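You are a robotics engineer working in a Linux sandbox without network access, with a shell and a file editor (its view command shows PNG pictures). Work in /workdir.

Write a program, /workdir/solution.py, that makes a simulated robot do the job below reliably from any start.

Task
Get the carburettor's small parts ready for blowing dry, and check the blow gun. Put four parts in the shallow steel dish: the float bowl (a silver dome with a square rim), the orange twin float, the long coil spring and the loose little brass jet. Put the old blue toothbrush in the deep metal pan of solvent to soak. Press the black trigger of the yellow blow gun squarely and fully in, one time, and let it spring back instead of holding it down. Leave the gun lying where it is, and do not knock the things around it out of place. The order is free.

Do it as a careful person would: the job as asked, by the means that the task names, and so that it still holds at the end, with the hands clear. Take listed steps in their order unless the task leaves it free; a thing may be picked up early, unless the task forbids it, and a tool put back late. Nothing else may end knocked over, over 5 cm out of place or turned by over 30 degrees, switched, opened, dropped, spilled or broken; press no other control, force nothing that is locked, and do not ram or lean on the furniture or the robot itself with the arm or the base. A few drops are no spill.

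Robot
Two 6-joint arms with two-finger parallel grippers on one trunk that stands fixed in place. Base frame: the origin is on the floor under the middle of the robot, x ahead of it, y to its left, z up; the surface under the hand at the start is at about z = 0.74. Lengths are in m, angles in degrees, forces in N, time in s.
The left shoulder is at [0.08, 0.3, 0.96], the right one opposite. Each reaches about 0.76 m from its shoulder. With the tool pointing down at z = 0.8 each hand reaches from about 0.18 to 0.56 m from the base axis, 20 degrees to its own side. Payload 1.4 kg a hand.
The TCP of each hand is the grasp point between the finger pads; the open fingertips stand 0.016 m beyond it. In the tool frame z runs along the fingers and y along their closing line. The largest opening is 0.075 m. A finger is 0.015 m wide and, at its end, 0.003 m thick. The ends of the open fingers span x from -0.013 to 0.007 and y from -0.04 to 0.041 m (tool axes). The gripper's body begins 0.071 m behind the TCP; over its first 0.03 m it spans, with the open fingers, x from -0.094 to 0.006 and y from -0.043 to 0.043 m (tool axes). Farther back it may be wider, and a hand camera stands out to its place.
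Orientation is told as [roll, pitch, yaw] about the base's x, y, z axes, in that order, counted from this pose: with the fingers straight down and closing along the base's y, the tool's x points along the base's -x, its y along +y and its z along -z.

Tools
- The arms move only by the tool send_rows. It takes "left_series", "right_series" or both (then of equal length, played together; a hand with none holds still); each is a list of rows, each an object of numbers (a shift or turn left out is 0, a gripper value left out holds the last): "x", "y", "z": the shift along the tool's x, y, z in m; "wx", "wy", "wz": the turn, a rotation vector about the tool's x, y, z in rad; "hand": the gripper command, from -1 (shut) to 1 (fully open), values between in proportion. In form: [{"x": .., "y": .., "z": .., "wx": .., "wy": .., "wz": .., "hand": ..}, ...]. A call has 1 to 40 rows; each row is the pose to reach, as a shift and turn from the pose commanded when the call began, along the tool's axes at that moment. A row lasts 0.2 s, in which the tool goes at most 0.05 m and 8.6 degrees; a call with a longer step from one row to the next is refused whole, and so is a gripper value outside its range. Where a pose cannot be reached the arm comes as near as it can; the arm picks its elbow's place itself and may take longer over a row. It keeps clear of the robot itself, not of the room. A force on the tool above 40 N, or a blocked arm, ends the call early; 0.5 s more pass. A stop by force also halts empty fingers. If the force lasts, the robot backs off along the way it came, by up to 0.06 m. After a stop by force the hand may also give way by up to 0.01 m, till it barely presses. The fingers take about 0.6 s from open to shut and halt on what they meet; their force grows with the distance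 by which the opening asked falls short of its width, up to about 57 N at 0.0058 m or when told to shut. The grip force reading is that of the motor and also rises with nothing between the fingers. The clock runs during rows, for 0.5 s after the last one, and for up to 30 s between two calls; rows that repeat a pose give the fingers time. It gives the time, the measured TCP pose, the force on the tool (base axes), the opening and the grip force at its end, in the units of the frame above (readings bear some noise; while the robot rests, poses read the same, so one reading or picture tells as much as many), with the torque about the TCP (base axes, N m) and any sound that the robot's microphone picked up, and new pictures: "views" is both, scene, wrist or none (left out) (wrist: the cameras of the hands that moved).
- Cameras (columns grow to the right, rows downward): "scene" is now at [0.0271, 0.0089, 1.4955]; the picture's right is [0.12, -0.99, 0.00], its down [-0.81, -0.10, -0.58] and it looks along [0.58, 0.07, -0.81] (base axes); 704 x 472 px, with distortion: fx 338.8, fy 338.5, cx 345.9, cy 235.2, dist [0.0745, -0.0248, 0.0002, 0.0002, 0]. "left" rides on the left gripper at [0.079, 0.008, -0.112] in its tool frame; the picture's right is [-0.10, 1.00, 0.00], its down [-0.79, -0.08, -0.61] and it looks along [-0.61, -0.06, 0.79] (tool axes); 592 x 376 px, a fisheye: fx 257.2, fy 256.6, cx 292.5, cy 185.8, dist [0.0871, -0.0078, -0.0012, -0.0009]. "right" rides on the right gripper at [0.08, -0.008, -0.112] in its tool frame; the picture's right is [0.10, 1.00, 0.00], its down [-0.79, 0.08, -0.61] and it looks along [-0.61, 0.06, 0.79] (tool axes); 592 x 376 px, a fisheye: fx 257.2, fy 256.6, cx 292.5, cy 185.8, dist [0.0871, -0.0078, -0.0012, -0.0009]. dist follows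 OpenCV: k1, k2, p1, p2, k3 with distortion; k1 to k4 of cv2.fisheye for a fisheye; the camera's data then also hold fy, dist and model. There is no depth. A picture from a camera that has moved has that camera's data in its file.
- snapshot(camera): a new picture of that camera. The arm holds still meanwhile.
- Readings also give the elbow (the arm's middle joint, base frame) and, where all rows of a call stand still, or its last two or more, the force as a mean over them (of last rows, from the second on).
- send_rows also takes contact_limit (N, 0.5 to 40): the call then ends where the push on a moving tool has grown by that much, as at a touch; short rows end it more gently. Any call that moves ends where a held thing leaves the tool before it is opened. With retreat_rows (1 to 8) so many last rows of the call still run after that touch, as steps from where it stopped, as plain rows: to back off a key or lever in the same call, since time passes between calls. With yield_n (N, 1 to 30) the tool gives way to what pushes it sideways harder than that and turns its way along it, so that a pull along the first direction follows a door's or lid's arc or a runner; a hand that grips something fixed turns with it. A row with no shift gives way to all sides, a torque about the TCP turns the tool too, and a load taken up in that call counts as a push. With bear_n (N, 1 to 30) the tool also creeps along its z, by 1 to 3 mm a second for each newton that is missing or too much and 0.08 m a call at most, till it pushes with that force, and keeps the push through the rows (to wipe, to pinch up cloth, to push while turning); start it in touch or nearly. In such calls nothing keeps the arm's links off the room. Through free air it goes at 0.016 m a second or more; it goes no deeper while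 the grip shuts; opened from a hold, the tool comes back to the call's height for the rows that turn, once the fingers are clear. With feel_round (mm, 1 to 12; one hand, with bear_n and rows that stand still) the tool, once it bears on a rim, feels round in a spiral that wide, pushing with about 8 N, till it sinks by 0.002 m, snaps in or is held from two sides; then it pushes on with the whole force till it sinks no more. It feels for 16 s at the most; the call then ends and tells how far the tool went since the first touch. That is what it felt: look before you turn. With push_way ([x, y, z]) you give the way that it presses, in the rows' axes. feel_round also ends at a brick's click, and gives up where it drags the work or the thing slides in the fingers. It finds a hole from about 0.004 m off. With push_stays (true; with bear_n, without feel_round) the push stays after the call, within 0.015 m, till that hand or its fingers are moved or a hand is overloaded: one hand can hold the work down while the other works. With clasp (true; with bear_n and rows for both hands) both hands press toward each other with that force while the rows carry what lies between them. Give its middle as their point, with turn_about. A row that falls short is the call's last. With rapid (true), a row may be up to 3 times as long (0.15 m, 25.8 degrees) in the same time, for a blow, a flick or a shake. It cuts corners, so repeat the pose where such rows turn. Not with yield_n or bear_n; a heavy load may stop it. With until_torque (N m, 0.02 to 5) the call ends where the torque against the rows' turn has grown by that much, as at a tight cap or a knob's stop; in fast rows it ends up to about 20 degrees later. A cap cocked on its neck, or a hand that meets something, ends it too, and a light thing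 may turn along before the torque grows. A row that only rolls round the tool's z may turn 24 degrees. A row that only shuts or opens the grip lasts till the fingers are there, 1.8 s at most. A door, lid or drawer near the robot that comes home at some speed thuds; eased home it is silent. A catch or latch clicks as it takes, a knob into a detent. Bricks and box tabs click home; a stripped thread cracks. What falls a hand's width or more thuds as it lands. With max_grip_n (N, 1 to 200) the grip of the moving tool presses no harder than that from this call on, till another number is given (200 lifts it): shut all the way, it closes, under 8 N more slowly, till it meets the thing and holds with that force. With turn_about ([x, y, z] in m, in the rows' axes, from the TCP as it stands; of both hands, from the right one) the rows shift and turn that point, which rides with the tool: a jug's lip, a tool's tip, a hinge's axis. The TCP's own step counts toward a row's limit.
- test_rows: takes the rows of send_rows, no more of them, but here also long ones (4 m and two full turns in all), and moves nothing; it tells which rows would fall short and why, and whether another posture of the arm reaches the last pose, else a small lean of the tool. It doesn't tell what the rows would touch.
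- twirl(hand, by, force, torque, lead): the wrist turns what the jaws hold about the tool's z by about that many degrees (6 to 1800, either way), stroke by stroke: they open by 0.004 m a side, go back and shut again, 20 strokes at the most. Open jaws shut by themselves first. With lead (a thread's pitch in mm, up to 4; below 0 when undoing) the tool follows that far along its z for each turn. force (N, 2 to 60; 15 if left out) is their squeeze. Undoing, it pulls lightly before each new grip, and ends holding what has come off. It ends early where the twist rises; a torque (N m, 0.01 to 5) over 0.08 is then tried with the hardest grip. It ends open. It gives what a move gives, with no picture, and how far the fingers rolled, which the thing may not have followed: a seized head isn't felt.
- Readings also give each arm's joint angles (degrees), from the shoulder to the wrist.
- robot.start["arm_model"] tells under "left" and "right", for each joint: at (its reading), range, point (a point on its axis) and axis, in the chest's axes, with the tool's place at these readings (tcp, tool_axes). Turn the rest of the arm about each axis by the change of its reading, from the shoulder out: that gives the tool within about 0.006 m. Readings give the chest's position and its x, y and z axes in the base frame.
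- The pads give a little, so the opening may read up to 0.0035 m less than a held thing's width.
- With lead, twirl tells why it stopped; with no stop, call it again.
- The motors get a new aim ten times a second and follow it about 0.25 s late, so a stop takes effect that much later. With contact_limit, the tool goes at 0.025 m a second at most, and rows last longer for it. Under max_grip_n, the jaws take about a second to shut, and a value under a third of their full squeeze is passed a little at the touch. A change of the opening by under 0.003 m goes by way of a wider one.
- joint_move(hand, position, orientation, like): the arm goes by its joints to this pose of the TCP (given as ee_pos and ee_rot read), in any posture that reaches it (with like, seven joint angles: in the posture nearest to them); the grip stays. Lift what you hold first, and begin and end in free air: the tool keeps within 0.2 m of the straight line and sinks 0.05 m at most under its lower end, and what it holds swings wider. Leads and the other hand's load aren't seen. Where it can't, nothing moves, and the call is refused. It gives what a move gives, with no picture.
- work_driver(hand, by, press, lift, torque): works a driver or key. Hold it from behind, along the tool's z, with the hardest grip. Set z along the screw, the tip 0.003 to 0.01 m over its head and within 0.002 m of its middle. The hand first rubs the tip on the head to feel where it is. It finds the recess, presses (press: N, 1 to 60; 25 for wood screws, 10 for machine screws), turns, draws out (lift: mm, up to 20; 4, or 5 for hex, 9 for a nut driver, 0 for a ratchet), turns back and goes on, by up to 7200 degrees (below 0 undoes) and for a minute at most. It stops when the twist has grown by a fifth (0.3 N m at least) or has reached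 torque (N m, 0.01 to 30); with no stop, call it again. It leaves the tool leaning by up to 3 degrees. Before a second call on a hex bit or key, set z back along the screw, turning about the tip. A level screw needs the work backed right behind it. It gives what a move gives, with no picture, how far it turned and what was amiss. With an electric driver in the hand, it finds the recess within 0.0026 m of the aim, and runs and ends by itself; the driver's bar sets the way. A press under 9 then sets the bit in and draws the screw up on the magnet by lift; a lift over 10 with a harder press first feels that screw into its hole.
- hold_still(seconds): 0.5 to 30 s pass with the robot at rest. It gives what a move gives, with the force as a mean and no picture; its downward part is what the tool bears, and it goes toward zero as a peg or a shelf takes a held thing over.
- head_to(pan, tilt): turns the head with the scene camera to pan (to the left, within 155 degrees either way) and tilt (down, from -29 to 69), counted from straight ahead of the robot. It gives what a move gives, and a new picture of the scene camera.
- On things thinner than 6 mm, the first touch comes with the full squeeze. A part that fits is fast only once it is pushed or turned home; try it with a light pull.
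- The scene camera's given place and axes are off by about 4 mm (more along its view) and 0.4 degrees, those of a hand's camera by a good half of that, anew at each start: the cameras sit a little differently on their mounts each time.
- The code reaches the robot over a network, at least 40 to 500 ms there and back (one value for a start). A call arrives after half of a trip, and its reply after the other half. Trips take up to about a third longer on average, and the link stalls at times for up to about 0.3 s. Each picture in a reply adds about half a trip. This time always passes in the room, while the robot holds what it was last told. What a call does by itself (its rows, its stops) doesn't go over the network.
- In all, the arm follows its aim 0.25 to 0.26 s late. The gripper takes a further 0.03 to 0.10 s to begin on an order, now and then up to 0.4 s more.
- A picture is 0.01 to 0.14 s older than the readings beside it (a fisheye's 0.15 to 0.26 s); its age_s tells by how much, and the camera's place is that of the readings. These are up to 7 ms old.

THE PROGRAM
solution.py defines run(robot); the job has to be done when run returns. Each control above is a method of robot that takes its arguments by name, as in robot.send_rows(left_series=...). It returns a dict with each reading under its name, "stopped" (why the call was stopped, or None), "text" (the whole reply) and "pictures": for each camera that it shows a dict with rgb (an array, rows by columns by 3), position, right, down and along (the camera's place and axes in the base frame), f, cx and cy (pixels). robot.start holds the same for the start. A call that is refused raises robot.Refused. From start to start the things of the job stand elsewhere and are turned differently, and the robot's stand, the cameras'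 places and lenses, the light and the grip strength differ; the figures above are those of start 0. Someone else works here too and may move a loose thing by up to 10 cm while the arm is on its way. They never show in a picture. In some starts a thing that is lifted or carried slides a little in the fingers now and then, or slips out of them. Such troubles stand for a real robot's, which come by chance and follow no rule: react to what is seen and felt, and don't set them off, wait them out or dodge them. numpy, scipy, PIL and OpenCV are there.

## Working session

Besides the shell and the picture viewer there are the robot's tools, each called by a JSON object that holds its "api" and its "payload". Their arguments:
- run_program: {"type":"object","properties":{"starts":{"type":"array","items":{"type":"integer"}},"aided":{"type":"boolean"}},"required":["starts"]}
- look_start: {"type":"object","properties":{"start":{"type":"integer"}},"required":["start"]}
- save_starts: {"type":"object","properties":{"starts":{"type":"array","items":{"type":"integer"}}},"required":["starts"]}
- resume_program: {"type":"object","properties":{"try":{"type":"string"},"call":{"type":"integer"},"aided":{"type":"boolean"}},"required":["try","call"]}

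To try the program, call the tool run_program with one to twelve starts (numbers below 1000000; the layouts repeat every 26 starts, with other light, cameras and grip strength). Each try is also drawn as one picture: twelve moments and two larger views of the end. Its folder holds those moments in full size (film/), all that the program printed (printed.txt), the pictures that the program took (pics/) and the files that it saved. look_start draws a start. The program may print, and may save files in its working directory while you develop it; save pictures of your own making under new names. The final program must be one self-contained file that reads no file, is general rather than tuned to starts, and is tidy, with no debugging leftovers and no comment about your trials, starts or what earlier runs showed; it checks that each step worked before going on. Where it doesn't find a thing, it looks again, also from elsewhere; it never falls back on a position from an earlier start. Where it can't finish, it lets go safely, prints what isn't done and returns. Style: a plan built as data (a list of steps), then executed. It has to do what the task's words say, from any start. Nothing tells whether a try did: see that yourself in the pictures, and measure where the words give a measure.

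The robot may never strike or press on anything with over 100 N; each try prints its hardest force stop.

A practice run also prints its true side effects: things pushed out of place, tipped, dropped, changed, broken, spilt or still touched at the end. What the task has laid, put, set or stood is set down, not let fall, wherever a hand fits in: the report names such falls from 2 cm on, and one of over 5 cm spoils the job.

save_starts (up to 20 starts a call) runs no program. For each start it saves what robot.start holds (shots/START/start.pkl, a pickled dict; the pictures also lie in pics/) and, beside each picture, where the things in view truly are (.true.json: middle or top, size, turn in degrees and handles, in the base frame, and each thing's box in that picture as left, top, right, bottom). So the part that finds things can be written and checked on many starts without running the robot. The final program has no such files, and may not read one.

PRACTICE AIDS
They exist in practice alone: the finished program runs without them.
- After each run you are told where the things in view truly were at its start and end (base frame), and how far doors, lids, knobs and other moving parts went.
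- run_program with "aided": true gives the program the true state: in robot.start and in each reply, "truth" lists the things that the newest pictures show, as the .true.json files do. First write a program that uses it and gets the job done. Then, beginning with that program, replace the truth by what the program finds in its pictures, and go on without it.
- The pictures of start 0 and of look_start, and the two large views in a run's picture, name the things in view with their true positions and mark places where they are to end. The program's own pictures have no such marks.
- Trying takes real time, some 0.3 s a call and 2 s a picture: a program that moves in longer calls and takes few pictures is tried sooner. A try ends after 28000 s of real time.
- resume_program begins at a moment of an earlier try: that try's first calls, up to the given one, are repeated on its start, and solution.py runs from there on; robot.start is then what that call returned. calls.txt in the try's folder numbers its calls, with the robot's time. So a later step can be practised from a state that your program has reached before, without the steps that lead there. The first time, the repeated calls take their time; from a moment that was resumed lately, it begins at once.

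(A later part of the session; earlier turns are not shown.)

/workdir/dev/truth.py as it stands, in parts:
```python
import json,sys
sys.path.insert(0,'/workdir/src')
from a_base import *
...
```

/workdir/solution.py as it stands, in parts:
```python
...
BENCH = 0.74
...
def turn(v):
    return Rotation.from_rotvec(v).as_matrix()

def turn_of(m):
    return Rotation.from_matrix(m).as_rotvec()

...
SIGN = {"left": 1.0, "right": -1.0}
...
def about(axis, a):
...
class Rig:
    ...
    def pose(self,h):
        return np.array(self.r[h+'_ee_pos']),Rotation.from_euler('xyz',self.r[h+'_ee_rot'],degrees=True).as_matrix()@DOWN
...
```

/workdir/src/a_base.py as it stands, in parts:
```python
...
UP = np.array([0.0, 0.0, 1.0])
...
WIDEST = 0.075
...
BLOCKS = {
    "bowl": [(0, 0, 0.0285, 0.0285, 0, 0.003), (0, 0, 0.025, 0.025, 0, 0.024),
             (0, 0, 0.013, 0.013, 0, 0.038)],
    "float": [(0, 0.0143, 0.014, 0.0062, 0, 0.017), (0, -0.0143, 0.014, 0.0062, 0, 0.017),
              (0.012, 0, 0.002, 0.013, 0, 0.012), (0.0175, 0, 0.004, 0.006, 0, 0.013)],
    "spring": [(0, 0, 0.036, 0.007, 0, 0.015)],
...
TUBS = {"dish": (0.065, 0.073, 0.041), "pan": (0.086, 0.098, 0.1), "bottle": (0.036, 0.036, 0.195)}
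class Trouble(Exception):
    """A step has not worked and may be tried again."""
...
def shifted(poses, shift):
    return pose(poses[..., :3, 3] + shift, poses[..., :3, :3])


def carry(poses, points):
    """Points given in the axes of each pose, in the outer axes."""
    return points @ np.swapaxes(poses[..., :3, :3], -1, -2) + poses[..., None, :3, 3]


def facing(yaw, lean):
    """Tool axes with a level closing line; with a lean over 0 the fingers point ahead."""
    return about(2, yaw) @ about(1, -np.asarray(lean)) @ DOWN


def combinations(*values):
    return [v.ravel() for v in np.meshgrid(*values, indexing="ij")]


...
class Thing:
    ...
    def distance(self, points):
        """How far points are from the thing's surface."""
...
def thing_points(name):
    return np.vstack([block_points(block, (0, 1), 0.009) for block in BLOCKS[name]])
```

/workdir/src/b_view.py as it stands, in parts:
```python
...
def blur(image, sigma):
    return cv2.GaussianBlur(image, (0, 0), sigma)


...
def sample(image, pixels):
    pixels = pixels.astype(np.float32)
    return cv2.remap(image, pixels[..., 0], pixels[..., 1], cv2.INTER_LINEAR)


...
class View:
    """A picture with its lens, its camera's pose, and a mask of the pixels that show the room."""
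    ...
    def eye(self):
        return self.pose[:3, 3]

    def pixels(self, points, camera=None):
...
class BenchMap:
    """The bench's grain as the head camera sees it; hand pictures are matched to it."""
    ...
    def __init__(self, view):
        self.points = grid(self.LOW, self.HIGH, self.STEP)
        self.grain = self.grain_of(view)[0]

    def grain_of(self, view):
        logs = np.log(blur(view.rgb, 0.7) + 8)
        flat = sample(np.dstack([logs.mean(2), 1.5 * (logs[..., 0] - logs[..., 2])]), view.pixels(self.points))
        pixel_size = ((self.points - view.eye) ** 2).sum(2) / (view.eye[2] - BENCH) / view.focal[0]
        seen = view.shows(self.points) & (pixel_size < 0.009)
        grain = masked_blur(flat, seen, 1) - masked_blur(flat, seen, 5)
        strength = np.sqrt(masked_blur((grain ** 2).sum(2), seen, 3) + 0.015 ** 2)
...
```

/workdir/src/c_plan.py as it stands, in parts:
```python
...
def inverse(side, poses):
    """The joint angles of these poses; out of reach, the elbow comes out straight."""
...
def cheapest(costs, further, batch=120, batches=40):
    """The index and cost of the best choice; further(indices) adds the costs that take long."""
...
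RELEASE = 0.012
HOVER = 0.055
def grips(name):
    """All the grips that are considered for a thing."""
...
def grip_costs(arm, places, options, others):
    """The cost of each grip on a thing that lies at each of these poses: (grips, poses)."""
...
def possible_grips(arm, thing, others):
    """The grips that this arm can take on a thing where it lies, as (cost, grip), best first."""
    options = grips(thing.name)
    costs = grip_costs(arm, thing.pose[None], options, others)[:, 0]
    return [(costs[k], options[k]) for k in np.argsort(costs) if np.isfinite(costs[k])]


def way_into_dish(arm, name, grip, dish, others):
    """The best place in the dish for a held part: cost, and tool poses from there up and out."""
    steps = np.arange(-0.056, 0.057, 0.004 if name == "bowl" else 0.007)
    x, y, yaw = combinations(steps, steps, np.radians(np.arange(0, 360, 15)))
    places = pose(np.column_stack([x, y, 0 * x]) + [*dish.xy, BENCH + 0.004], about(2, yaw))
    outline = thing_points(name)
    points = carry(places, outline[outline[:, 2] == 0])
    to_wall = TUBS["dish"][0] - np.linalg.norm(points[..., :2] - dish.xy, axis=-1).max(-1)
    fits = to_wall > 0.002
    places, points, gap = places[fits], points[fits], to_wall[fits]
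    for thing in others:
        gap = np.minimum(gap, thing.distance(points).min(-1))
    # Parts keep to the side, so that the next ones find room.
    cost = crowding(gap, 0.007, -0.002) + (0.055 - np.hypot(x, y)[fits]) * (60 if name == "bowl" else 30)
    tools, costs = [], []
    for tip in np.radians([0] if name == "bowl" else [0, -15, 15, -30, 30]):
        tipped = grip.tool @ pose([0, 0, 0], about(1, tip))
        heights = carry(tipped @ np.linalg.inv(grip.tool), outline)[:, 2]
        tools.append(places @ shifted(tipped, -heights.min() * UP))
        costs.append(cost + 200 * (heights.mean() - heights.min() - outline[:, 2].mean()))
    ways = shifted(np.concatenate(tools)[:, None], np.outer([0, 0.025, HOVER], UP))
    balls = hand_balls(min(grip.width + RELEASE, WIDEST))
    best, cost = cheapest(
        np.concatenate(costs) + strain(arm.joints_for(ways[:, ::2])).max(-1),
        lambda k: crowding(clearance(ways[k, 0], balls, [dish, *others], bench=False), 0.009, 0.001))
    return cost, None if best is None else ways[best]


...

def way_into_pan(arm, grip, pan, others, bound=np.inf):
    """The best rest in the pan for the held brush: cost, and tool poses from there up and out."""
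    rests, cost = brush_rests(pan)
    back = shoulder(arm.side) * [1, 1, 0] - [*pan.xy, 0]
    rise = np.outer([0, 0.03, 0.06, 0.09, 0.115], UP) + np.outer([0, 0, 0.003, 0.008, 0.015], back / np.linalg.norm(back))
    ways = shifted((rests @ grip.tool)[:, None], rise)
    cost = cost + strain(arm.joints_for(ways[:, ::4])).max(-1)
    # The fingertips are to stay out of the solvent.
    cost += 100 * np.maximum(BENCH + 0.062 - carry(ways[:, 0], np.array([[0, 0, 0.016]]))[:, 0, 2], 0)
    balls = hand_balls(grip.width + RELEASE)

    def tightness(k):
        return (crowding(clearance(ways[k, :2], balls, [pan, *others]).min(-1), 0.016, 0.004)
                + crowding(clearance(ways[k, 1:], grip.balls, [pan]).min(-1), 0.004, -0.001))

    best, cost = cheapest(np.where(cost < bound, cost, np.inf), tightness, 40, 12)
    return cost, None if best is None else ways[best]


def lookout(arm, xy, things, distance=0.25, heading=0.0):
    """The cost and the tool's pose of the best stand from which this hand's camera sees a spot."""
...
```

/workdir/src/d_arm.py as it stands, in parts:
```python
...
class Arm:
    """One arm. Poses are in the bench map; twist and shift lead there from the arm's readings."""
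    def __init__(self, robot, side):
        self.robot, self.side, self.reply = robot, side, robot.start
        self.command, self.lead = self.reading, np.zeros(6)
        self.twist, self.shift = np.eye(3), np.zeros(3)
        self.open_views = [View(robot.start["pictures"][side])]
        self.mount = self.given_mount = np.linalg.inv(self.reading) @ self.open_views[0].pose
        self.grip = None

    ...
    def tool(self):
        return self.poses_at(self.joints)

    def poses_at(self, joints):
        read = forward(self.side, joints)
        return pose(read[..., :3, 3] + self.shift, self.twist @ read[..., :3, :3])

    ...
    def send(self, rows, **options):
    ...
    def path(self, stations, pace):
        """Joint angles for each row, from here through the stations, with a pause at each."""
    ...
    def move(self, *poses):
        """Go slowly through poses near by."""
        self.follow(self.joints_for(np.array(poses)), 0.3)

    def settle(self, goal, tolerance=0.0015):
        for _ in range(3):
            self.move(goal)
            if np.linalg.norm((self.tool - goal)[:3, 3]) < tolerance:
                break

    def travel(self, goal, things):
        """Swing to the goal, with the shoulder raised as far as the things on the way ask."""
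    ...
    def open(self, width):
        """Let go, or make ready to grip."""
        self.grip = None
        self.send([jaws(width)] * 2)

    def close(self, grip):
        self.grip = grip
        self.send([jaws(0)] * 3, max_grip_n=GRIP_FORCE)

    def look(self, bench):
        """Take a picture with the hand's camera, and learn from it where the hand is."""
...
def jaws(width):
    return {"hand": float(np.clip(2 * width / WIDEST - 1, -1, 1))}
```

```bash
cd /workdir; cat >> src/c_plan.py <<'E'


def regrip_places(arms, brush, pan, others, is_bare):
    """Poses on bare bench near the brush, and what it would cost to take it from each to the pan."""
    steps = np.arange(-0.24, 0.25, 0.04)
    x, y, yaw = combinations(steps, steps, np.radians(np.arange(0, 360, 15)))
    places = pose(np.column_stack([x, y, 0 * x]) + brush.pose[:3, 3], about(2, yaw))
    points = carry(places, thing_points("brush"))
    free = is_bare(points).all(-1) & (np.min([t.distance(points).min(-1) for t in others], axis=0) > 0.03)
    places, cost = places[free], np.full(free.sum(), np.inf)
    for arm in arms:
        options = [grip for grip in grips("brush") if abs(grip.tool[0, 1]) < 0.01]
        onward = np.array([way_into_pan(arm, grip, pan, [])[0] for grip in options])
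        for k in np.argsort(onward + [grip.cost for grip in options])[:12]:
            if np.isfinite(onward[k]):
                cost = np.minimum(cost, onward[k] + grip_costs(arm, places, [options[k]], others)[0])
    return places, cost + 6 * np.hypot(x, y)[free]


def way_onto_bench(arm, grip, places, onward, others):
    """The best of these places for a held thing: cost, and tool poses from there up."""
    best, cost = cheapest(onward, lambda k: grip_costs(arm, places[k], [grip], others)[0] - grip.cost)
    return cost, None if best is None else shifted(places[best] @ grip.tool, np.outer([0, 0.025, HOVER], UP))
E
sed -i 's/def way_into_dish(arm, name, grip, dish, others):/def way_into_dish(arm, grip, dish, others):/' src/c_plan.py
python3 - <<'E'
s=open('/workdir/src/c_plan.py').read()
s=s.replace('''tool poses from there up and out."""
    steps = np.arange(-0.056''','''tool poses from there up and out."""
    name = grip.name
    steps = np.arange(-0.056''')
s=s.replace("def way_into_pan(arm, grip, pan, others, bound=np.inf):","def way_into_pan(arm, grip, pan, others):").replace("cheapest(np.where(cost < bound, cost, np.inf), tightness","cheapest(cost, tightness")
open('/workdir/src/c_plan.py','w').write(s)
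import sys; sys.path.insert(0,'/workdir/src')
from c_plan import *
print(np.degrees(inverse('left',pose([0.22,0.42,1.0],facing(np.radians(35),0)))))
E
cat > src/f_job.py <<'E'
from d_arm import *
from e_find import *

# ---------------------------------------------------------------- the job

PARKED = np.radians([-36, -10, 112, 70, 90, 0])
SEARCH_SPOTS = [(0.33, -0.14), (0.33, 0.1), (0.55, -0.22), (0.55, 0.2), (0.33, -0.34), (0.33, 0.3),
                (0.5, 0.0), (0.7, -0.2), (0.7, 0.2)]


class Job:
    """What the robot knows of the bench, and the skills of which the plan is made."""

    def __init__(self, robot):
        self.robot = robot
        self.arms = [Arm(robot, side) for side in SIGN]
        self.bench = None
        self.things = {}
        self.last_known = {}

    def others(self, *names):
        return [thing for name, thing in self.things.items() if name not in names]

    def park(self, but=None):
        for arm in self.arms:
            if arm is not but and np.abs(arm.joints - PARKED).max() > 0.1:
                arm.travel(arm.poses_at(PARKED), self.others())

    # ------------------------------------------------------------ looking

    def survey(self):
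        """Map the bench with the head camera, the arms out of its way."""
        self.park()
        self.robot.head_to(pan=0, tilt=60)
        view = View(self.robot.snapshot(camera="scene")["pictures"]["scene"])
        self.bench = BenchMap(view)
        self.note(view)

    def note(self, view):
        for name in (*TUBS, *BLOCKS):
            if name not in self.things:
                found = find(view, name)
                if found:
                    self.things[name] = found

    def look_at(self, xy, **how):
        choices = [(*lookout(arm, xy, self.others(), **how), arm) for arm in self.arms]
        _, goal, arm = min(choices, key=lambda choice: choice[0])
        if goal is None:
            return None
        self.park(but=arm)
        arm.travel(goal, self.others())
        arm.open(WIDEST)
        return arm.look(self.bench)

    def locate(self, *names):
        for name in names:
            for xy in [*self.last_known.get(name, []), *SEARCH_SPOTS]:
                if name in self.things:
                    break
                view = self.look_at(xy)
                if view:
                    self.note(view)
            if name not in self.things:
                raise Trouble(f"the {name} is not to be seen")

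    def recheck(self, arm, name):
        """Look at a thing from where the hand is, and tell whether it lies about as was thought."""
        old = self.things.pop(name)
        self.last_known[name] = [old.xy]
        new = find(arm.look(self.bench), name, old)
        if not new:
            raise Trouble(f"the {name} is not where it was")
        self.things[name] = new
        return np.linalg.norm(new.xy - old.xy) < 0.012 and abs(new.yaw - old.yaw) < 0.2

    # ------------------------------------------------------------ handling

    def best_grip(self, name, way_for):
        """The cost, arm and grip that serve best both to take a thing and to put it down."""
        best = (np.inf, None, None)
        choices = [(cost, arm, grip) for arm in self.arms
                   for cost, grip in possible_grips(arm, self.things[name], self.others(name))]
        for k, (cost, arm, grip) in enumerate(sorted(choices, key=lambda choice: choice[0])):
            if cost > best[0] or (k > 12 and name != "brush" and np.isfinite(best[0])):
                break
            best = min(best, (cost + way_for(arm, grip)[0], arm, grip), key=lambda choice: choice[0])
        return best

    def approach(self, name, way_for):
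        """Bring open fingers down round a thing, with a look at each stage."""
        for _ in range(5):
            cost, arm, grip = self.best_grip(name, way_for)
            if not grip:
                raise Trouble(f"no hand can take the {name} as it lies")
            self.park(but=arm)
            arm.travel(shifted(self.things[name].pose @ grip.tool, HOVER * UP), self.others())
            arm.open(WIDEST)
            if not self.recheck(arm, name):
                continue
            arm.open(grip.opening)
            arm.move(shifted(self.things[name].pose @ grip.tool, 0.025 * UP))
            if not self.recheck(arm, name):
                arm.move(shifted(arm.tool, 0.03 * UP))
                continue
            goal = self.things[name].pose @ grip.tool
            arm.settle(shifted(goal, 0.018 * UP))
            arm.move(shifted(goal, 0.006 * UP))
            arm.move(goal)
            return arm, grip
        raise Trouble(f"the {name} does not stay in one place")

    def transfer(self, name, way_for, vessel=None):
        """Pick a thing up and set it down at the foot of the way that way_for(arm, grip) gives."""
        arm, grip = self.approach(name, way_for)
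        self.things.pop(name)
        try:
            arm.close(grip)
            arm.move(shifted(arm.tool, 0.04 * UP))
            arm.look(self.bench)
            way = self.bring_over(arm, way_for, vessel)
            arm.move(*way[-2:0:-1])
            arm.look(self.bench)
            arm.settle(shifted(way[0], 0.01 * UP), 0.002)
            arm.move(way[0])
        finally:
            self.last_known[name] = [arm.tool[:2, 3]]
        arm.look(self.bench)
        arm.open(grip.width + RELEASE)
        arm.look(self.bench)
        place = way[0] @ np.linalg.inv(grip.tool)
        self.things[name] = Thing(name, place[:2, 3], np.arctan2(place[1, 0], place[0, 0]))
        arm.move(*way[1:])
        arm.open(WIDEST)
        arm.look(self.bench)
        return arm

    def bring_over(self, arm, way_for, vessel):
        """Carry the load to the top of its way down, and give that way as the hand sees it there."""
        for _ in range(4):
            way = way_for(arm, arm.grip)[1]
            if way is None:
                break
            arm.travel(way[-1], self.others())
            if not vessel:
                return way
            before = self.things[vessel].xy
            if self.recheck(arm, vessel):
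                return shifted(way, [*(self.things[vessel].xy - before), 0])
        raise Trouble(f"there is no way to set the {arm.grip.name} down")

    def put_in_dish(self, name):
        self.locate("dish", name)
        self.transfer(name, lambda arm, grip: way_into_dish(arm, grip, self.things["dish"], self.others("dish", name)), "dish")

    def soak(self, name):
        def into_pan(arm, grip):
            return way_into_pan(arm, grip, self.things["pan"], self.others("pan", name))

        self.locate("pan", name)
        direct = self.best_grip(name, into_pan)[0]
        if direct > 6:
            places, onward = regrip_places(self.arms, self.things[name], self.things["pan"], self.others(name), self.bench.is_bare)

            def onto_bench(arm, grip):
                return way_onto_bench(arm, grip, places, onward, self.others(name))

            if self.best_grip(name, onto_bench)[0] < direct - 1:
                self.transfer(name, onto_bench)
        self.transfer(name, into_pan, "pan")

    def press_trigger(self, name):
        self.locate(name)
        arm, grip = self.approach(name, lambda arm, grip: (0, None))
        arm.send([jaws(0.06), jaws(0.036), jaws(0.036), jaws(WIDEST)], max_grip_n=30)
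        clicked = "click" in arm.reply["text"]
        arm.move(shifted(arm.tool, HOVER * UP))
        arm.look(self.bench)
        if not clicked:
            raise Trouble("the trigger did not click")

    def recover(self):
        for arm in self.arms:
            if arm.tool[2, 3] < BENCH + 0.07:
                arm.move(shifted(arm.tool, 0.04 * UP))
            arm.open(WIDEST)


@dataclass
class Step:
    text: str
    skill: object
    things: tuple = ()


PLAN = [
    Step("look the bench over", Job.survey),
    Step("press the blow gun's trigger once", Job.press_trigger, ("gun",)),
    Step("put the toothbrush in the solvent", Job.soak, ("brush",)),
    Step("put the float bowl in the dish", Job.put_in_dish, ("bowl",)),
    Step("put the spring in the dish", Job.put_in_dish, ("spring",)),
    Step("put the twin float in the dish", Job.put_in_dish, ("float",)),
    Step("put the jet in the dish", Job.put_in_dish, ("jet",)),
    Step("take the hands clear", Job.park),
]
ATTEMPTS = 3


def carry_out(job, step):
    for _ in range(ATTEMPTS):
        try:
            step.skill(job, *step.things)
            return True
        except (Trouble, job.robot.Refused) as trouble:
            print(f"While trying to {step.text}: {trouble}.")
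            job.recover()
    return False


def run(robot):
    job = Job(robot)
    undone = [step.text for step in PLAN if not carry_out(job, step)]
    print(f"Not done: {'; '.join(undone)}." if undone else "All done.")
E
cat > src/e_find.py <<'E'
from b_view import *
def find(view, name, near=None):
    return None
E
python3 - <<'E'
s=open('/workdir/src/b_view.py').read()
s=s.replace('''        self.grain = self.grain_of(view)[0]
''','''        self.grain = self.grain_of(view)[0]
        logs = sample(np.log(view.rgb + 8), view.pixels(self.points))
        marks = np.linalg.norm(blur(logs, 1.5) - blur(logs, 10), axis=2) > 0.5
        self.bare = cv2.dilate(marks.astype(np.uint8), np.ones((25, 25))) == 0

    def is_bare(self, points):
        return sample(self.bare.astype(np.float32), ((points[..., :2] - self.LOW) / self.STEP)[..., ::-1]) > 0.5
''')
open('/workdir/src/b_view.py','w').write(s)
E
cat > dev/hook.py <<'E'


# ================= development hook
import pickle, time, traceback
from scipy.optimize import least_squares
_NAMES={'float bowl':'bowl','twin float':'float','slide spring':'spring','main jet':'jet','old toothbrush':'brush','steel parts dish':'dish','wash pan':'pan','blow gun':'gun','solvent bottle':'bottle'}
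_LOG=[]; _VIEWS=[]; _TRUTH={}; _F=open('trace.txt','w')
def _say(*a): print(*a,file=_F,flush=True)
class _Proxy:
    def __init__(s,r): s.r=r; s.start=r.start; s.Refused=r.Refused; s.n=0
    def __getattr__(s,name):
        def f(**kw):
            r=getattr(s.r,name)(**kw); s.n+=1
            if r.get('truth'):
                for t in r['truth']: _TRUTH[t['name']]=t
            _LOG.append((name,kw,{k:v for k,v in r.items() if k!='pictures'}))
            if name=='send_rows':
                h='left' if 'left_series' in kw else 'right'
                extra=[l for l in r['text'].split('\n') if not l.startswith(('right_','left_','chest','clock','head '))]
                _say(f"  {s.n} t{r['clock']} {h[0]} n{len(kw[h+'_series'])} {r[h+'_ee_pos']} F{r[h+'_ft_force']} w{r[h+'_gripper_width']} {r[h+'_gripper_force']}",r['stopped'] or '',*extra)
            return r
        return f
def _wrap(cls,name,after=None,before=None):
    old=getattr(cls,name)
    def f(self,*a,**k):
        if before: before(self,*a,**k)
        r=old(self,*a,**k)
        if after: after(self,r,*a,**k)
        return r
    setattr(cls,name,f)
def _desc(g):
    x=-g.tool[:3,0]; y=g.tool[:3,1]
    return f"x{g.tool[0,3]*1000:.0f} a{np.degrees(np.arctan2(-y[0],y[1])):.0f} l{np.degrees(np.arcsin(x[2])):.0f}"
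def _vinit(v,r,pic):
    v.truth=dict(_TRUTH); v.call=len(_LOG); v.where=[f.name for f in traceback.extract_stack() if f.name not in ('f','_vinit')][-4:]; v.tag=_TAG[0]; _VIEWS.append(v)
_TAG=['']
_wrap(View,'__init__',_vinit)
def _looked(a,v,b):
    v.side=a.side; v.tool=a.tool; v.mount=a.mount; v.width=a.width; v.held=a.grip and (a.grip.name,a.grip.tool)
    _say(f"  look {len(_VIEWS)-1} {v.matched} {np.round(a.shift*1000,1)} {np.round(np.degrees(turn_of(a.twist)),1)}")
_wrap(Arm,'look',_looked)
_wrap(Arm,'follow',lambda a,r,st,*x,**k:_say(f"      err {np.round((a.tool-a.poses_at(st[-1]))[:3,3]*1000,1)}"))
_wrap(Job,'best_grip',lambda j,r,n,*a:_say('GRIP',n,round(r[0],1),r[1] and r[1].side,r[2] and _desc(r[2])))
_old_carry=carry_out
def carry_out(job,step):
    _TAG[0]=step.things[0] if step.things else step.text
    t0=time.process_time(); _say('STEP',step.text); r=_old_carry(job,step); _say('END',r,f'cpu {time.process_time()-t0:.0f}'); return r
def _thing(t):
    n=_NAMES[t['name']]; xy=np.array(t['centre'][:2]); yaw=np.radians(t['yaw'])
    if n=='float': yaw+=np.pi; xy=xy-0.0037*np.array([np.cos(yaw),np.sin(yaw)])
    if n=='jet': yaw+=np.pi/2
    if n=='gun':
        yaw+=np.radians(91); xy=xy+about(2,yaw)[:2,:2]@[0.012,0.060]; yaw-=np.radians(16)
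    return Thing(n,xy,yaw)
_old_run=run
def run(robot):
    try: _old_run(_Proxy(robot))
    finally:
        pickle.dump(_LOG,open('log.pkl','wb'))
        pickle.dump([{**v.__dict__,'rgb':cv2.imencode('.png',v.rgb.astype(np.uint8))[1],'mask':cv2.imencode('.png',v.mask.astype(np.uint8))[1]} for v in _VIEWS],open('views.pkl','wb'))
E
cat > dev/aided.py <<'E'
def find(view,name,near=None):
    if not view.fisheye and name in ('spring','jet'): return None
    for t in _TRUTH.values():
        if _NAMES.get(t['name'])==name:
            th=_thing(t)
            if near is None and view.fisheye and np.linalg.norm(th.xy-view.eye[:2])>0.17: return None
            return th
def _calib(m,v):
    ts=[t for t in _TRUTH.values() if 'box' in t and t['name'] in ('twin float','main jet','slide spring','sweet wrapper','fallen leaf','bottle cap','old toothbrush','pebble')]
    P=np.array([t['centre'] for t in ts]); U=np.array([[(t['box'][0]+t['box'][2])/2,(t['box'][1]+t['box'][3])/2] for t in ts])
    cam=lambda x:pose(v.eye+x[:3]*0.004,turn(x[3:]*0.007)@v.pose[:3,:3])
    r=least_squares(lambda x:np.r_[(v.pixels(P,cam(x))-U).ravel()/0.6,x],np.zeros(6),loss='soft_l1')
    _say('calib',np.round(r.x,1),np.round(r.fun,1)); v.pose=cam(r.x)
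_wrap(BenchMap,'__init__',before=_calib)
E
cat > dev/mk.sh <<'E'
#!/bin/bash
# usage: mk.sh [hook.py [aided.py]]
cd /workdir; (cat src/[a-f]_*.py | grep -v '^from [a-f]_[a-z]* import \*' | python3 -c "
import sys,re
s=sys.stdin.read()
print(re.sub(r'\n+(# -{20,} )',r'\n\n\n\1',s).rstrip())"; for f in "$@"; do cat dev/$f; done) > solution.py; python3 -m py_compile solution.py
E
dev/mk.sh hook.py aided.py; python3 -c "
import pickle
L=pickle.load(open('runs/004_start11/log.pkl','rb')); print(type(L[0][2]['truth']), L[5][2]['text'])"
```

```text
[-36.53273436  -5.99968687 105.72473139  80.27495547  90.
  -1.53273436]
<class 'list'> clock: 10.3
left_ee_pos: [0.4954, 0.1999, 0.9029]
left_ee_rot: [-0.4, -9.9, 0.5]
left_ft_force: [-6.9, 2.2, -1.1]
left_mean force: [-7.28, 1.79, -1.53]
left_ft_torque: [-0.08, 0.05, 0.05]
left_gripper_width: 0.075
left_gripper_force: 0.0
left_joint angles: [12.4, 41.8, 0.0, 64.2, 64.2, 91.8, 12.7]
left_elbow: [0.2508, 0.2579, 1.1571]
right_ee_pos: [0.218, -0.4184, 0.9996]
right_ee_rot: [-0.2, 0.2, -35.2]
right_ft_force: [-1.0, 1.7, -1.2]
right_mean force: [-1.04, 1.44, -0.87]
right_ft_torque: [-0.02, 0.07, -0.02]
right_gripper_width: 0.075
right_gripper_force: 0.1
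right_joint angles: [-36.4, -6.3, 0.0, 106.1, 80.4, 90.2, -1.2]
right_elbow: [0.0529, -0.295, 1.2219]
left joints allow a turn about the tool's z of: [130.0, -100.0]
chest position: [0.0, 0.0001, 0.96]
chest axes: [[1.0, 0.0, 0.0], [0.0, 1.0, 0.0], [0.0, 0.0, 1.0]]
head pan, tilt: [-0.1, 60.1]
```

```bash
cd /workdir; sed -i 's/PARKED = np.radians(\[-36, -10, 112, 70, 90, 0\])/PARKED = np.radians([-36, -6, 105, 78, 90, 0])/' src/f_job.py; dev/mk.sh hook.py aided.py
```

```text
(no output)
```

{"api": "run_program", "payload": {"starts": [11,4], "aided": true}}

```text
start 11: the program crashed; ended at 8 s after 4 calls; force stops 0; side effects: none; picture: runs/005_start11/film.png
truly, at the start (base frame, m): float bowl middle [0.32, -0.23, 0.76], turned -90.0 degrees; steel parts dish middle [0.35, -0.08, 0.761], turned -90.0 degrees; twin float middle [0.48, -0.197, 0.749], turned -90.0 degrees; slide spring middle [0.24, -0.16, 0.748], turned 0.0 degrees; main jet middle [0.246, 0.03, 0.743], turned -90.0 degrees; old toothbrush middle [0.5, 0.2, 0.748], turned 0.0 degrees; wash pan middle [0.55, -0.02, 0.791], turned -90.0 degrees; blow gun trigger middle [0.314, 0.138, 0.75], turned to -0.0 degrees (shut 0.0, open 18.0); blow gun middle [0.3, 0.119, 0.75], turned -91.0 degrees; fallen leaf middle [0.22, -0.07, 0.742], turned 153.0 degrees; fallen leaf middle [0.155, -0.158, 0.742], turned -125.0 degrees; sweet wrapper middle [0.433, -0.241, 0.74], its own corners [[0.411, -0.244, 0.74], [0.449, -0.255, 0.74], [0.454, -0.238, 0.74], [0.416, -0.226, 0.74]], 100% lying open; vice jaw middle [0.11, 0.53, 0.81], slid to 0.0 (shut 0.0, open 0.08); vice screw bar middle [0.035, 0.53, 0.786], turned to 0.0 degrees (shut 0.0, open 200.0)
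truly, at the end (base frame, m): float bowl middle [0.32, -0.23, 0.76], turned -90.0 degrees; steel parts dish middle [0.35, -0.08, 0.761], turned -90.0 degrees; twin float middle [0.48, -0.197, 0.749], turned -90.0 degrees; slide spring middle [0.24, -0.16, 0.748], turned 0.0 degrees; main jet middle [0.246, 0.03, 0.743], turned -90.0 degrees; old toothbrush middle [0.5, 0.2, 0.748], turned 0.0 degrees; wash pan middle [0.55, -0.02, 0.791], turned -90.0 degrees; blow gun trigger middle [0.314, 0.138, 0.75], turned to -0.0 degrees (shut 0.0, open 18.0); vice jaw middle [0.11, 0.53, 0.81], slid to 0.0 (shut 0.0, open 0.08); vice screw bar middle [0.035, 0.53, 0.786], turned to 0.0 degrees (shut 0.0, open 200.0); pebble middle [0.412, -0.253, 0.742], turned -40.0 degrees; blow gun middle [0.3, 0.119, 0.75], turned -91.0 degrees; sweet wrapper middle [0.433, -0.241, 0.74], its own corners [[0.411, -0.244, 0.74], [0.449, -0.255, 0.74], [0.454, -0.238, 0.74], [0.416, -0.226, 0.74]], 100% lying open; fallen leaf middle [0.155, -0.158, 0.742], turned -125.0 degrees; fallen leaf middle [0.22, -0.07, 0.742], turned 153.0 degrees
truly, parts that move: blow gun trigger turns from 0 (shut) to 18 (open) degrees: -0 at the start, -0 to -0 on the way, -0 at the end; vice jaw slides from 0 (shut) to 80 (open) mm: 0 at the start, 0 to 0 on the way, 0 at the end; vice screw bar turns from 0 (shut) to 200 (open) degrees: 0 at the start, 0 to 0 on the way, 0 at the end
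step.text); r=_old_carry(job,step); _say('END',r,f'cpu {time.process_time()-t0:.0f}'); return r
                                                      ~~~~~~~~~~^^^^^^^^^^
  File "solution.py", line 928, in carry_out
    step.skill(job, *step.things)
    ~~~~~~~~~~^^^^^^^^^^^^^^^^^^^
  File "solution.py", line 752, in survey
    self.bench = BenchMap(view)
                 ~~~~~~~~^^^^^^
  File "solution.py", line 965, in f
    if before: before(self,*a,**k)
               ~~~~~~^^^^^^^^^^^^^
  File "solution.py", line 1011, in _calib
    r=least_squares(lambda x:np.r_[(v.pixels(P,cam(x))-U).ravel()/0.6,x],np.zeros(6),loss='soft_l1')
    return func(*args, **kwargs)
    vector_fun = VectorFunction(
        fun_wrapped,
    ...<6 lines>...
        workers=workers
    )
    self._update_fun()
    ~~~~~~~~~~~~~~~~^^
    self.f = self.fun_wrapped(xp_copy(self.x))
             ~~~~~~~~~~~~~~~~^^^^^^^^^^^^^^^^^
    return np.atleast_1d(self.fun(x))
                         ~~~~~~~~^^^
    return self.f(x, *self.args, **self.kwargs)
           ~~~~~~^^^^^^^^^^^^^^^^^^^^^^^^^^^^^^
  File "solution.py", line 1011, in <lambda>
    r=least_squares(lambda x:np.r_[(v.pixels(P,cam(x))-U).ravel()/0.6,x],np.zeros(6),loss='soft_l1')
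                                    ~~~~~~~~^^^^^^^^^^
  File "solution.py", line 178, in pixels
    q, k = (points - camera[:3, 3]) @ camera[:3, :3], self.dist
            ~~~~~~~^~~~~~~~~~~~~~~
ValueError: operands could not be broadcast together with shapes (0,) (3,)

start 4: the program crashed; ended at 8 s after 4 calls; force stops 0; side effects: none; picture: runs/005_start4/film.png
truly, at the start (base frame, m): float bowl middle [0.415, -0.177, 0.76], turned 144.0 degrees; steel parts dish middle [0.5, -0.03, 0.761], turned -90.0 degrees; twin float middle [0.695, -0.243, 0.749], turned 151.0 degrees; slide spring middle [0.332, -0.229, 0.748], turned 100.0 degrees; main jet middle [0.396, 0.08, 0.743], turned -90.0 degrees; old toothbrush middle [0.743, 0.231, 0.748], turned 169.0 degrees; wash pan middle [0.776, -0.02, 0.791], turned 122.0 degrees; blow gun trigger middle [0.464, 0.188, 0.75], turned to -0.0 degrees (shut 0.0, open 18.0); blow gun middle [0.45, 0.169, 0.75], turned -91.0 degrees; vice jaw middle [0.26, 0.58, 0.81], slid to 0.0 (shut 0.0, open 0.08); vice screw bar middle [0.185, 0.58, 0.786], turned to 0.0 degrees (shut 0.0, open 200.0); fallen leaf middle [0.37, -0.02, 0.742], turned 153.0 degrees
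truly, at the end (base frame, m): float bowl middle [0.415, -0.177, 0.76], turned 144.0 degrees; steel parts dish middle [0.5, -0.03, 0.761], turned -90.0 degrees; twin float middle [0.695, -0.243, 0.749], turned 151.0 degrees; slide spring middle [0.332, -0.229, 0.748], turned 100.0 degrees; main jet middle [0.396, 0.08, 0.743], turned -90.0 degrees; old toothbrush middle [0.743, 0.231, 0.748], turned 169.0 degrees; wash pan middle [0.776, -0.02, 0.791], turned 122.0 degrees; blow gun trigger middle [0.464, 0.188, 0.75], turned to -0.0 degrees (shut 0.0, open 18.0); vice jaw middle [0.26, 0.58, 0.81], slid to 0.0 (shut 0.0, open 0.08); vice screw bar middle [0.185, 0.58, 0.786], turned to 0.0 degrees (shut 0.0, open 200.0); blow gun middle [0.45, 0.169, 0.75], turned -91.0 degrees; fallen leaf middle [0.305, -0.108, 0.742], turned -125.0 degrees
truly, parts that move: blow gun trigger turns from 0 (shut) to 18 (open) degrees: -0 at the start, -0 to -0 on the way, -0 at the end; vice jaw slides from 0 (shut) to 80 (open) mm: 0 at the start, 0 to 0 on the way, 0 at the end; vice screw bar turns from 0 (shut) to 200 (open) degrees: 0 at the start, 0 to 0 on the way, 0 at the end
step.text); r=_old_carry(job,step); _say('END',r,f'cpu {time.process_time()-t0:.0f}'); return r
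                                                      ~~~~~~~~~~^^^^^^^^^^
  File "solution.py", line 928, in carry_out
    step.skill(job, *step.things)
    ~~~~~~~~~~^^^^^^^^^^^^^^^^^^^
  File "solution.py", line 752, in survey
    self.bench = BenchMap(view)
                 ~~~~~~~~^^^^^^
  File "solution.py", line 965, in f
    if before: before(self,*a,**k)
               ~~~~~~^^^^^^^^^^^^^
  File "solution.py", line 1011, in _calib
    r=least_squares(lambda x:np.r_[(v.pixels(P,cam(x))-U).ravel()/0.6,x],np.zeros(6),loss='soft_l1')
    return func(*args, **kwargs)
    vector_fun = VectorFunction(
        fun_wrapped,
    ...<6 lines>...
        workers=workers
    )
    self._update_fun()
    ~~~~~~~~~~~~~~~~^^
    self.f = self.fun_wrapped(xp_copy(self.x))
             ~~~~~~~~~~~~~~~~^^^^^^^^^^^^^^^^^
    return np.atleast_1d(self.fun(x))
                         ~~~~~~~~^^^
    return self.f(x, *self.args, **self.kwargs)
           ~~~~~~^^^^^^^^^^^^^^^^^^^^^^^^^^^^^^
  File "solution.py", line 1011, in <lambda>
    r=least_squares(lambda x:np.r_[(v.pixels(P,cam(x))-U).ravel()/0.6,x],np.zeros(6),loss='soft_l1')
                                    ~~~~~~~~^^^^^^^^^^
  File "solution.py", line 178, in pixels
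    q, k = (points - camera[:3, 3]) @ camera[:3, :3], self.dist
            ~~~~~~~^~~~~~~~~~~~~~~
ValueError: operands could not be broadcast together with shapes (0,) (3,)
```

```bash
cd /workdir; ls runs/005_start11 runs/005_start11/pics; cat runs/005_start11/trace.txt; python3 -c "
import pickle
L=pickle.load(open('runs/005_start11/log.pkl','rb')); print(L[-1][2]['truth'][:2])"
```

```text
runs/005_start11:
calls.txt
film
film.png
log.pkl
pics
printed.txt
solution.py
trace.txt
views.pkl

runs/005_start11/pics:
000_left.json
000_left.png
000_right.json
000_right.png
000_scene.json
000_scene.png
004_scene.json
004_scene.png
005_scene.json
005_scene.png
STEP look the bench over
  1 t3.1 l n12 [0.2325, 0.4261, 1.0025] F[3.3, 1.8, 2.3] w0.075 0.0  left joints allow a turn about the tool's z of: [130.0, -120.0]
      err [0.7 1.3 1.3]
  2 t6.5 r n14 [0.2318, -0.4263, 1.0019] F[3.2, -2.1, 1.4] w0.075 0.2  right joints allow a turn about the tool's z of: [120.0, -120.0]
      err [-0.  -1.5  0.7]
[{'name': 'float bowl', 'centre': [0.32, -0.23, 0.76], 'size': [0.061, 0.059, 0.04], 'yaw': -90.0, 'tilt': 0, 'foot_top_z': [0.74, 0.78]}, {'name': 'steel parts dish', 'centre': [0.35, -0.08, 0.761], 'size': [0.15, 0.146, 0.042], 'yaw': -90.0, 'tilt': 0, 'foot_top_z': [0.74, 0.782]}]
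```

```bash
cd /workdir; python3 - <<'E'
s=open('dev/aided.py').read()
s=s[:s.index('def _calib')]+'''def _calib(m,v,truth=None):
    from scipy.optimize import minimize
    from scipy.ndimage import map_coordinates
    T={_NAMES[t['name']]:_thing(t) for t in (truth or _TRUTH).values() if t['name'] in _NAMES}
    R,G,B=np.moveaxis(blur(v.rgb,0.8),2,0); sets=[]
    def top(n,ks,h):
        o=[]
        for k in ks:
            x,y,l,w,a,_=BLOCKS[n][k]; A,Bb=combinations(np.linspace(-l,l,15)*.95,np.linspace(-w,w,7)*.9)
            o.append(np.column_stack([A,Bb,0*A+h])@about(2,a).T+[x,y,0])
        return carry(T[n].pose,np.vstack(o))
    t=np.linspace(0,6.28,60); ring=lambda n,r,h:np.column_stack([r*np.cos(t),r*np.sin(t),0*t+h])+T[n].pose[:3,3]
    sets=[(top('gun',(0,1),0.015),(G-B)/10),(top('float',(0,1),0.011),(R-B)/10),(ring('bottle',.013,.196),(B-R)/20),(ring('pan',.098,.1),(G-blur(G,2))/3)]
    cam=lambda x:pose(v.eye+x[:3]*0.004,turn(x[3:]*0.007)@v.pose[:3,:3])
    f=lambda x:0.05*(x*x).sum()-sum(map_coordinates(im,v.pixels(P,cam(x)).T[::-1],order=1).mean() for P,im in sets)
    x=min((minimize(f,x0,method='Powell') for x0 in np.random.default_rng(0).normal(size=(4,6))),key=lambda r:r.fun).x
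    v.pose=cam(x); return x
_wrap(BenchMap,'__init__',before=_calib)
'''
open('dev/aided.py','w').write(s)
E
dev/mk.sh hook.py aided.py; mkdir -p tmp/w; cd tmp/w; cat > /workdir/dev/vload.py <<'E'
import pickle,cv2,numpy as np
def load_views(run,View):
    out=[]
    for d in pickle.load(open(f'/workdir/runs/{run}/views.pkl','rb')):
        v=View.__new__(View); v.__dict__.update(d); v.rgb=cv2.imdecode(d['rgb'],1).astype(np.float32); v.mask=cv2.imdecode(d['mask'],0).astype(np.float32); v.run=run; v.k=len(out); out.append(v)
    return out
E
python3 - <<'E'
import sys; sys.path[:0]=['/workdir','/workdir/dev']
import solution as S
from vload import *
v=load_views('005_start11',S.View)[-1]; print(S._calib(None,v,v.truth)); print(S._calib(None,v,v.truth))
E
```

```text
Traceback (most recent call last):
  File "<stdin>", line 4, in <module>
  File "/workdir/solution.py", line 1019, in _calib
    sets=[(top('gun',(0,1),0.015),(G-B)/10),(top('float',(0,1),0.011),(R-B)/10),(ring('bottle',.013,.196),(B-R)/20),(ring('pan',.098,.1),(G-blur(G,2))/3)]
                                                                                 ~~~~^^^^^^^^^^^^^^^^^^^^
  File "/workdir/solution.py", line 1018, in <lambda>
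    t=np.linspace(0,6.28,60); ring=lambda n,r,h:np.column_stack([r*np.cos(t),r*np.sin(t),0*t+h])+T[n].pose[:3,3]
                                                                                                 ~^^^
KeyError: 'bottle'
```

{"api": "run_program", "payload": {"starts": [11], "aided": true}}

```text
start 11: the program crashed; ended at 8 s after 4 calls; force stops 0; side effects: none; picture: runs/006_start11/film.png
truly, at the start (base frame, m): float bowl middle [0.32, -0.23, 0.76], turned -90.0 degrees; steel parts dish middle [0.35, -0.08, 0.761], turned -90.0 degrees; twin float middle [0.48, -0.197, 0.749], turned -90.0 degrees; slide spring middle [0.24, -0.16, 0.748], turned 0.0 degrees; main jet middle [0.246, 0.03, 0.743], turned -90.0 degrees; old toothbrush middle [0.5, 0.2, 0.748], turned 0.0 degrees; wash pan middle [0.55, -0.02, 0.791], turned -90.0 degrees; blow gun trigger middle [0.314, 0.138, 0.75], turned to -0.0 degrees (shut 0.0, open 18.0); blow gun middle [0.3, 0.119, 0.75], turned -91.0 degrees; fallen leaf middle [0.22, -0.07, 0.742], turned 153.0 degrees; fallen leaf middle [0.155, -0.158, 0.742], turned -125.0 degrees; sweet wrapper middle [0.433, -0.241, 0.74], its own corners [[0.411, -0.244, 0.74], [0.449, -0.255, 0.74], [0.454, -0.238, 0.74], [0.416, -0.226, 0.74]], 100% lying open; vice jaw middle [0.11, 0.53, 0.81], slid to 0.0 (shut 0.0, open 0.08); vice screw bar middle [0.035, 0.53, 0.786], turned to 0.0 degrees (shut 0.0, open 200.0)
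truly, at the end (base frame, m): float bowl middle [0.32, -0.23, 0.76], turned -90.0 degrees; steel parts dish middle [0.35, -0.08, 0.761], turned -90.0 degrees; twin float middle [0.48, -0.197, 0.749], turned -90.0 degrees; slide spring middle [0.24, -0.16, 0.748], turned 0.0 degrees; main jet middle [0.246, 0.03, 0.743], turned -90.0 degrees; old toothbrush middle [0.5, 0.2, 0.748], turned 0.0 degrees; wash pan middle [0.55, -0.02, 0.791], turned -90.0 degrees; blow gun trigger middle [0.314, 0.138, 0.75], turned to -0.0 degrees (shut 0.0, open 18.0); vice jaw middle [0.11, 0.53, 0.81], slid to 0.0 (shut 0.0, open 0.08); vice screw bar middle [0.035, 0.53, 0.786], turned to 0.0 degrees (shut 0.0, open 200.0); pebble middle [0.412, -0.253, 0.742], turned -40.0 degrees; blow gun middle [0.3, 0.119, 0.75], turned -91.0 degrees; sweet wrapper middle [0.433, -0.241, 0.74], its own corners [[0.411, -0.244, 0.74], [0.449, -0.255, 0.74], [0.454, -0.238, 0.74], [0.416, -0.226, 0.74]], 100% lying open; fallen leaf middle [0.155, -0.158, 0.742], turned -125.0 degrees; fallen leaf middle [0.22, -0.07, 0.742], turned 153.0 degrees
truly, parts that move: blow gun trigger turns from 0 (shut) to 18 (open) degrees: -0 at the start, -0 to -0 on the way, -0 at the end; vice jaw slides from 0 (shut) to 80 (open) mm: 0 at the start, 0 to 0 on the way, 0 at the end; vice screw bar turns from 0 (shut) to 200 (open) degrees: 0 at the start, 0 to 0 on the way, 0 at the end
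Traceback (most recent call last):
  File "solution.py", line 996, in run
    try: _old_run(_Proxy(robot))
         ~~~~~~~~^^^^^^^^^^^^^^^
  File "solution.py", line 938, in run
    undone = [step.text for step in PLAN if not carry_out(job, step)]
                                                ~~~~~~~~~^^^^^^^^^^^
  File "solution.py", line 986, in carry_out
    t0=time.process_time(); _say('STEP',step.text); r=_old_carry(job,step); _say('END',r,f'cpu {time.process_time()-t0:.0f}'); return r
                                                      ~~~~~~~~~~^^^^^^^^^^
  File "solution.py", line 928, in carry_out
    step.skill(job, *step.things)
    ~~~~~~~~~~^^^^^^^^^^^^^^^^^^^
  File "solution.py", line 752, in survey
    self.bench = BenchMap(view)
                 ~~~~~~~~^^^^^^
  File "solution.py", line 965, in f
    if before: before(self,*a,**k)
               ~~~~~~^^^^^^^^^^^^^
  File "solution.py", line 1019, in _calib
    sets=[(top('gun',(0,1),0.015),(G-B)/10),(top('float',(0,1),0.011),(R-B)/10),(ring('bottle',.013,.196),(B-R)/20),(ring('pan',.098,.1),(G-blur(G,2))/3)]
                                                                                 ~~~~^^^^^^^^^^^^^^^^^^^^
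  File "solution.py", line 1018, in <lambda>
    t=np.linspace(0,6.28,60); ring=lambda n,r,h:np.column_stack([r*np.cos(t),r*np.sin(t),0*t+h])+T[n].pose[:3,3]
                                                                                                 ~^^^
KeyError: 'bottle'
```

```bash
cd /workdir; sed -i "s/^    R,G,B=np.moveaxis(blur/    T['bottle']=Thing('bottle',T['dish'].xy+[.42,.28]); R,G,B=np.moveaxis(blur/" dev/aided.py
sed -i "s/^def find(view,name,near=None):/def find(view,name,near=None):\n    if name=='bottle': return Thing(name,find(view,'dish').xy+[.42,.28])/" dev/aided.py
dev/mk.sh hook.py aided.py; cd tmp/w; python3 - <<'E'
import sys; sys.path[:0]=['/workdir','/workdir/dev']
import solution as S
from vload import *
for r in ('005_start11','005_start4'):
    v=load_views(r,S.View)[-1]; print(S._calib(None,v,v.truth)); print(S._calib(None,v,v.truth))
E
```

```text
[-1.48906779  0.61681319  0.13184306 -0.36985997 -0.41718464  0.4960997 ]
[-0.43366449  0.49638437 -0.17813403 -0.34749465 -0.28805423 -0.08407141]
[ 1.09750721  0.53045875 -0.51647907 -0.534635    0.56078579 -0.17386762]
[-0.01111891  1.32701021 -0.16750984 -0.71337484 -0.07623699 -0.36412999]
```

{"api": "run_program", "payload": {"starts": [11], "aided": true}}

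```text
start 11: the program ran to its end; ended at 272 s after 140 calls; force stops 0; side effects: none; picture: runs/007_start11/film.png
truly, at the start (base frame, m): float bowl middle [0.32, -0.23, 0.76], turned -90.0 degrees; steel parts dish middle [0.35, -0.08, 0.761], turned -90.0 degrees; twin float middle [0.48, -0.197, 0.749], turned -90.0 degrees; slide spring middle [0.24, -0.16, 0.748], turned 0.0 degrees; main jet middle [0.246, 0.03, 0.743], turned -90.0 degrees; old toothbrush middle [0.5, 0.2, 0.748], turned 0.0 degrees; wash pan middle [0.55, -0.02, 0.791], turned -90.0 degrees; blow gun trigger middle [0.314, 0.138, 0.75], turned to -0.0 degrees (shut 0.0, open 18.0); blow gun middle [0.3, 0.119, 0.75], turned -91.0 degrees; fallen leaf middle [0.22, -0.07, 0.742], turned 153.0 degrees; fallen leaf middle [0.155, -0.158, 0.742], turned -125.0 degrees; sweet wrapper middle [0.433, -0.241, 0.74], its own corners [[0.411, -0.244, 0.74], [0.449, -0.255, 0.74], [0.454, -0.238, 0.74], [0.416, -0.226, 0.74]], 100% lying open; vice jaw middle [0.11, 0.53, 0.81], slid to 0.0 (shut 0.0, open 0.08); vice screw bar middle [0.035, 0.53, 0.786], turned to 0.0 degrees (shut 0.0, open 200.0)
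truly, at the end (base frame, m): float bowl middle [0.337, -0.099, 0.774], turned 42.0 degrees; steel parts dish middle [0.351, -0.08, 0.761], turned -90.0 degrees; twin float middle [0.342, -0.046, 0.763], turned -81.0 degrees; slide spring middle [0.387, -0.054, 0.762], turned 126.0 degrees; main jet middle [0.258, -0.036, 0.743], turned -57.0 degrees; old toothbrush middle [0.549, -0.017, 0.788], turned -90.0 degrees; wash pan middle [0.55, -0.02, 0.791], turned -90.0 degrees; blow gun trigger middle [0.315, 0.141, 0.75], turned to -0.0 degrees (shut 0.0, open 18.0); vice jaw middle [0.11, 0.53, 0.81], slid to 0.0 (shut 0.0, open 0.08); vice screw bar middle [0.035, 0.53, 0.786], turned to 0.0 degrees (shut 0.0, open 200.0); pebble middle [0.412, -0.253, 0.742], turned -40.0 degrees; blow gun middle [0.301, 0.121, 0.75], turned -92.0 degrees; sweet wrapper middle [0.433, -0.241, 0.74], its own corners [[0.411, -0.244, 0.74], [0.449, -0.255, 0.74], [0.454, -0.238, 0.74], [0.416, -0.226, 0.74]], 100% lying open; fallen leaf middle [0.155, -0.158, 0.742], turned -125.0 degrees; fallen leaf middle [0.22, -0.07, 0.742], turned 153.0 degrees
truly, parts that move: blow gun trigger turns from 0 (shut) to 18 (open) degrees: -0 at the start, -0 to -0 on the way, -0 at the end; vice jaw slides from 0 (shut) to 80 (open) mm: 0 at the start, 0 to 0 on the way, 0 at the end; vice screw bar turns from 0 (shut) to 200 (open) degrees: 0 at the start, 0 to 0 on the way, 0 at the end
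While trying to put the jet in the dish: no hand can take the jet as it lies.
While trying to put the jet in the dish: no hand can take the jet as it lies.
While trying to put the jet in the dish: no hand can take the jet as it lies.
Not done: put the jet in the dish.
```

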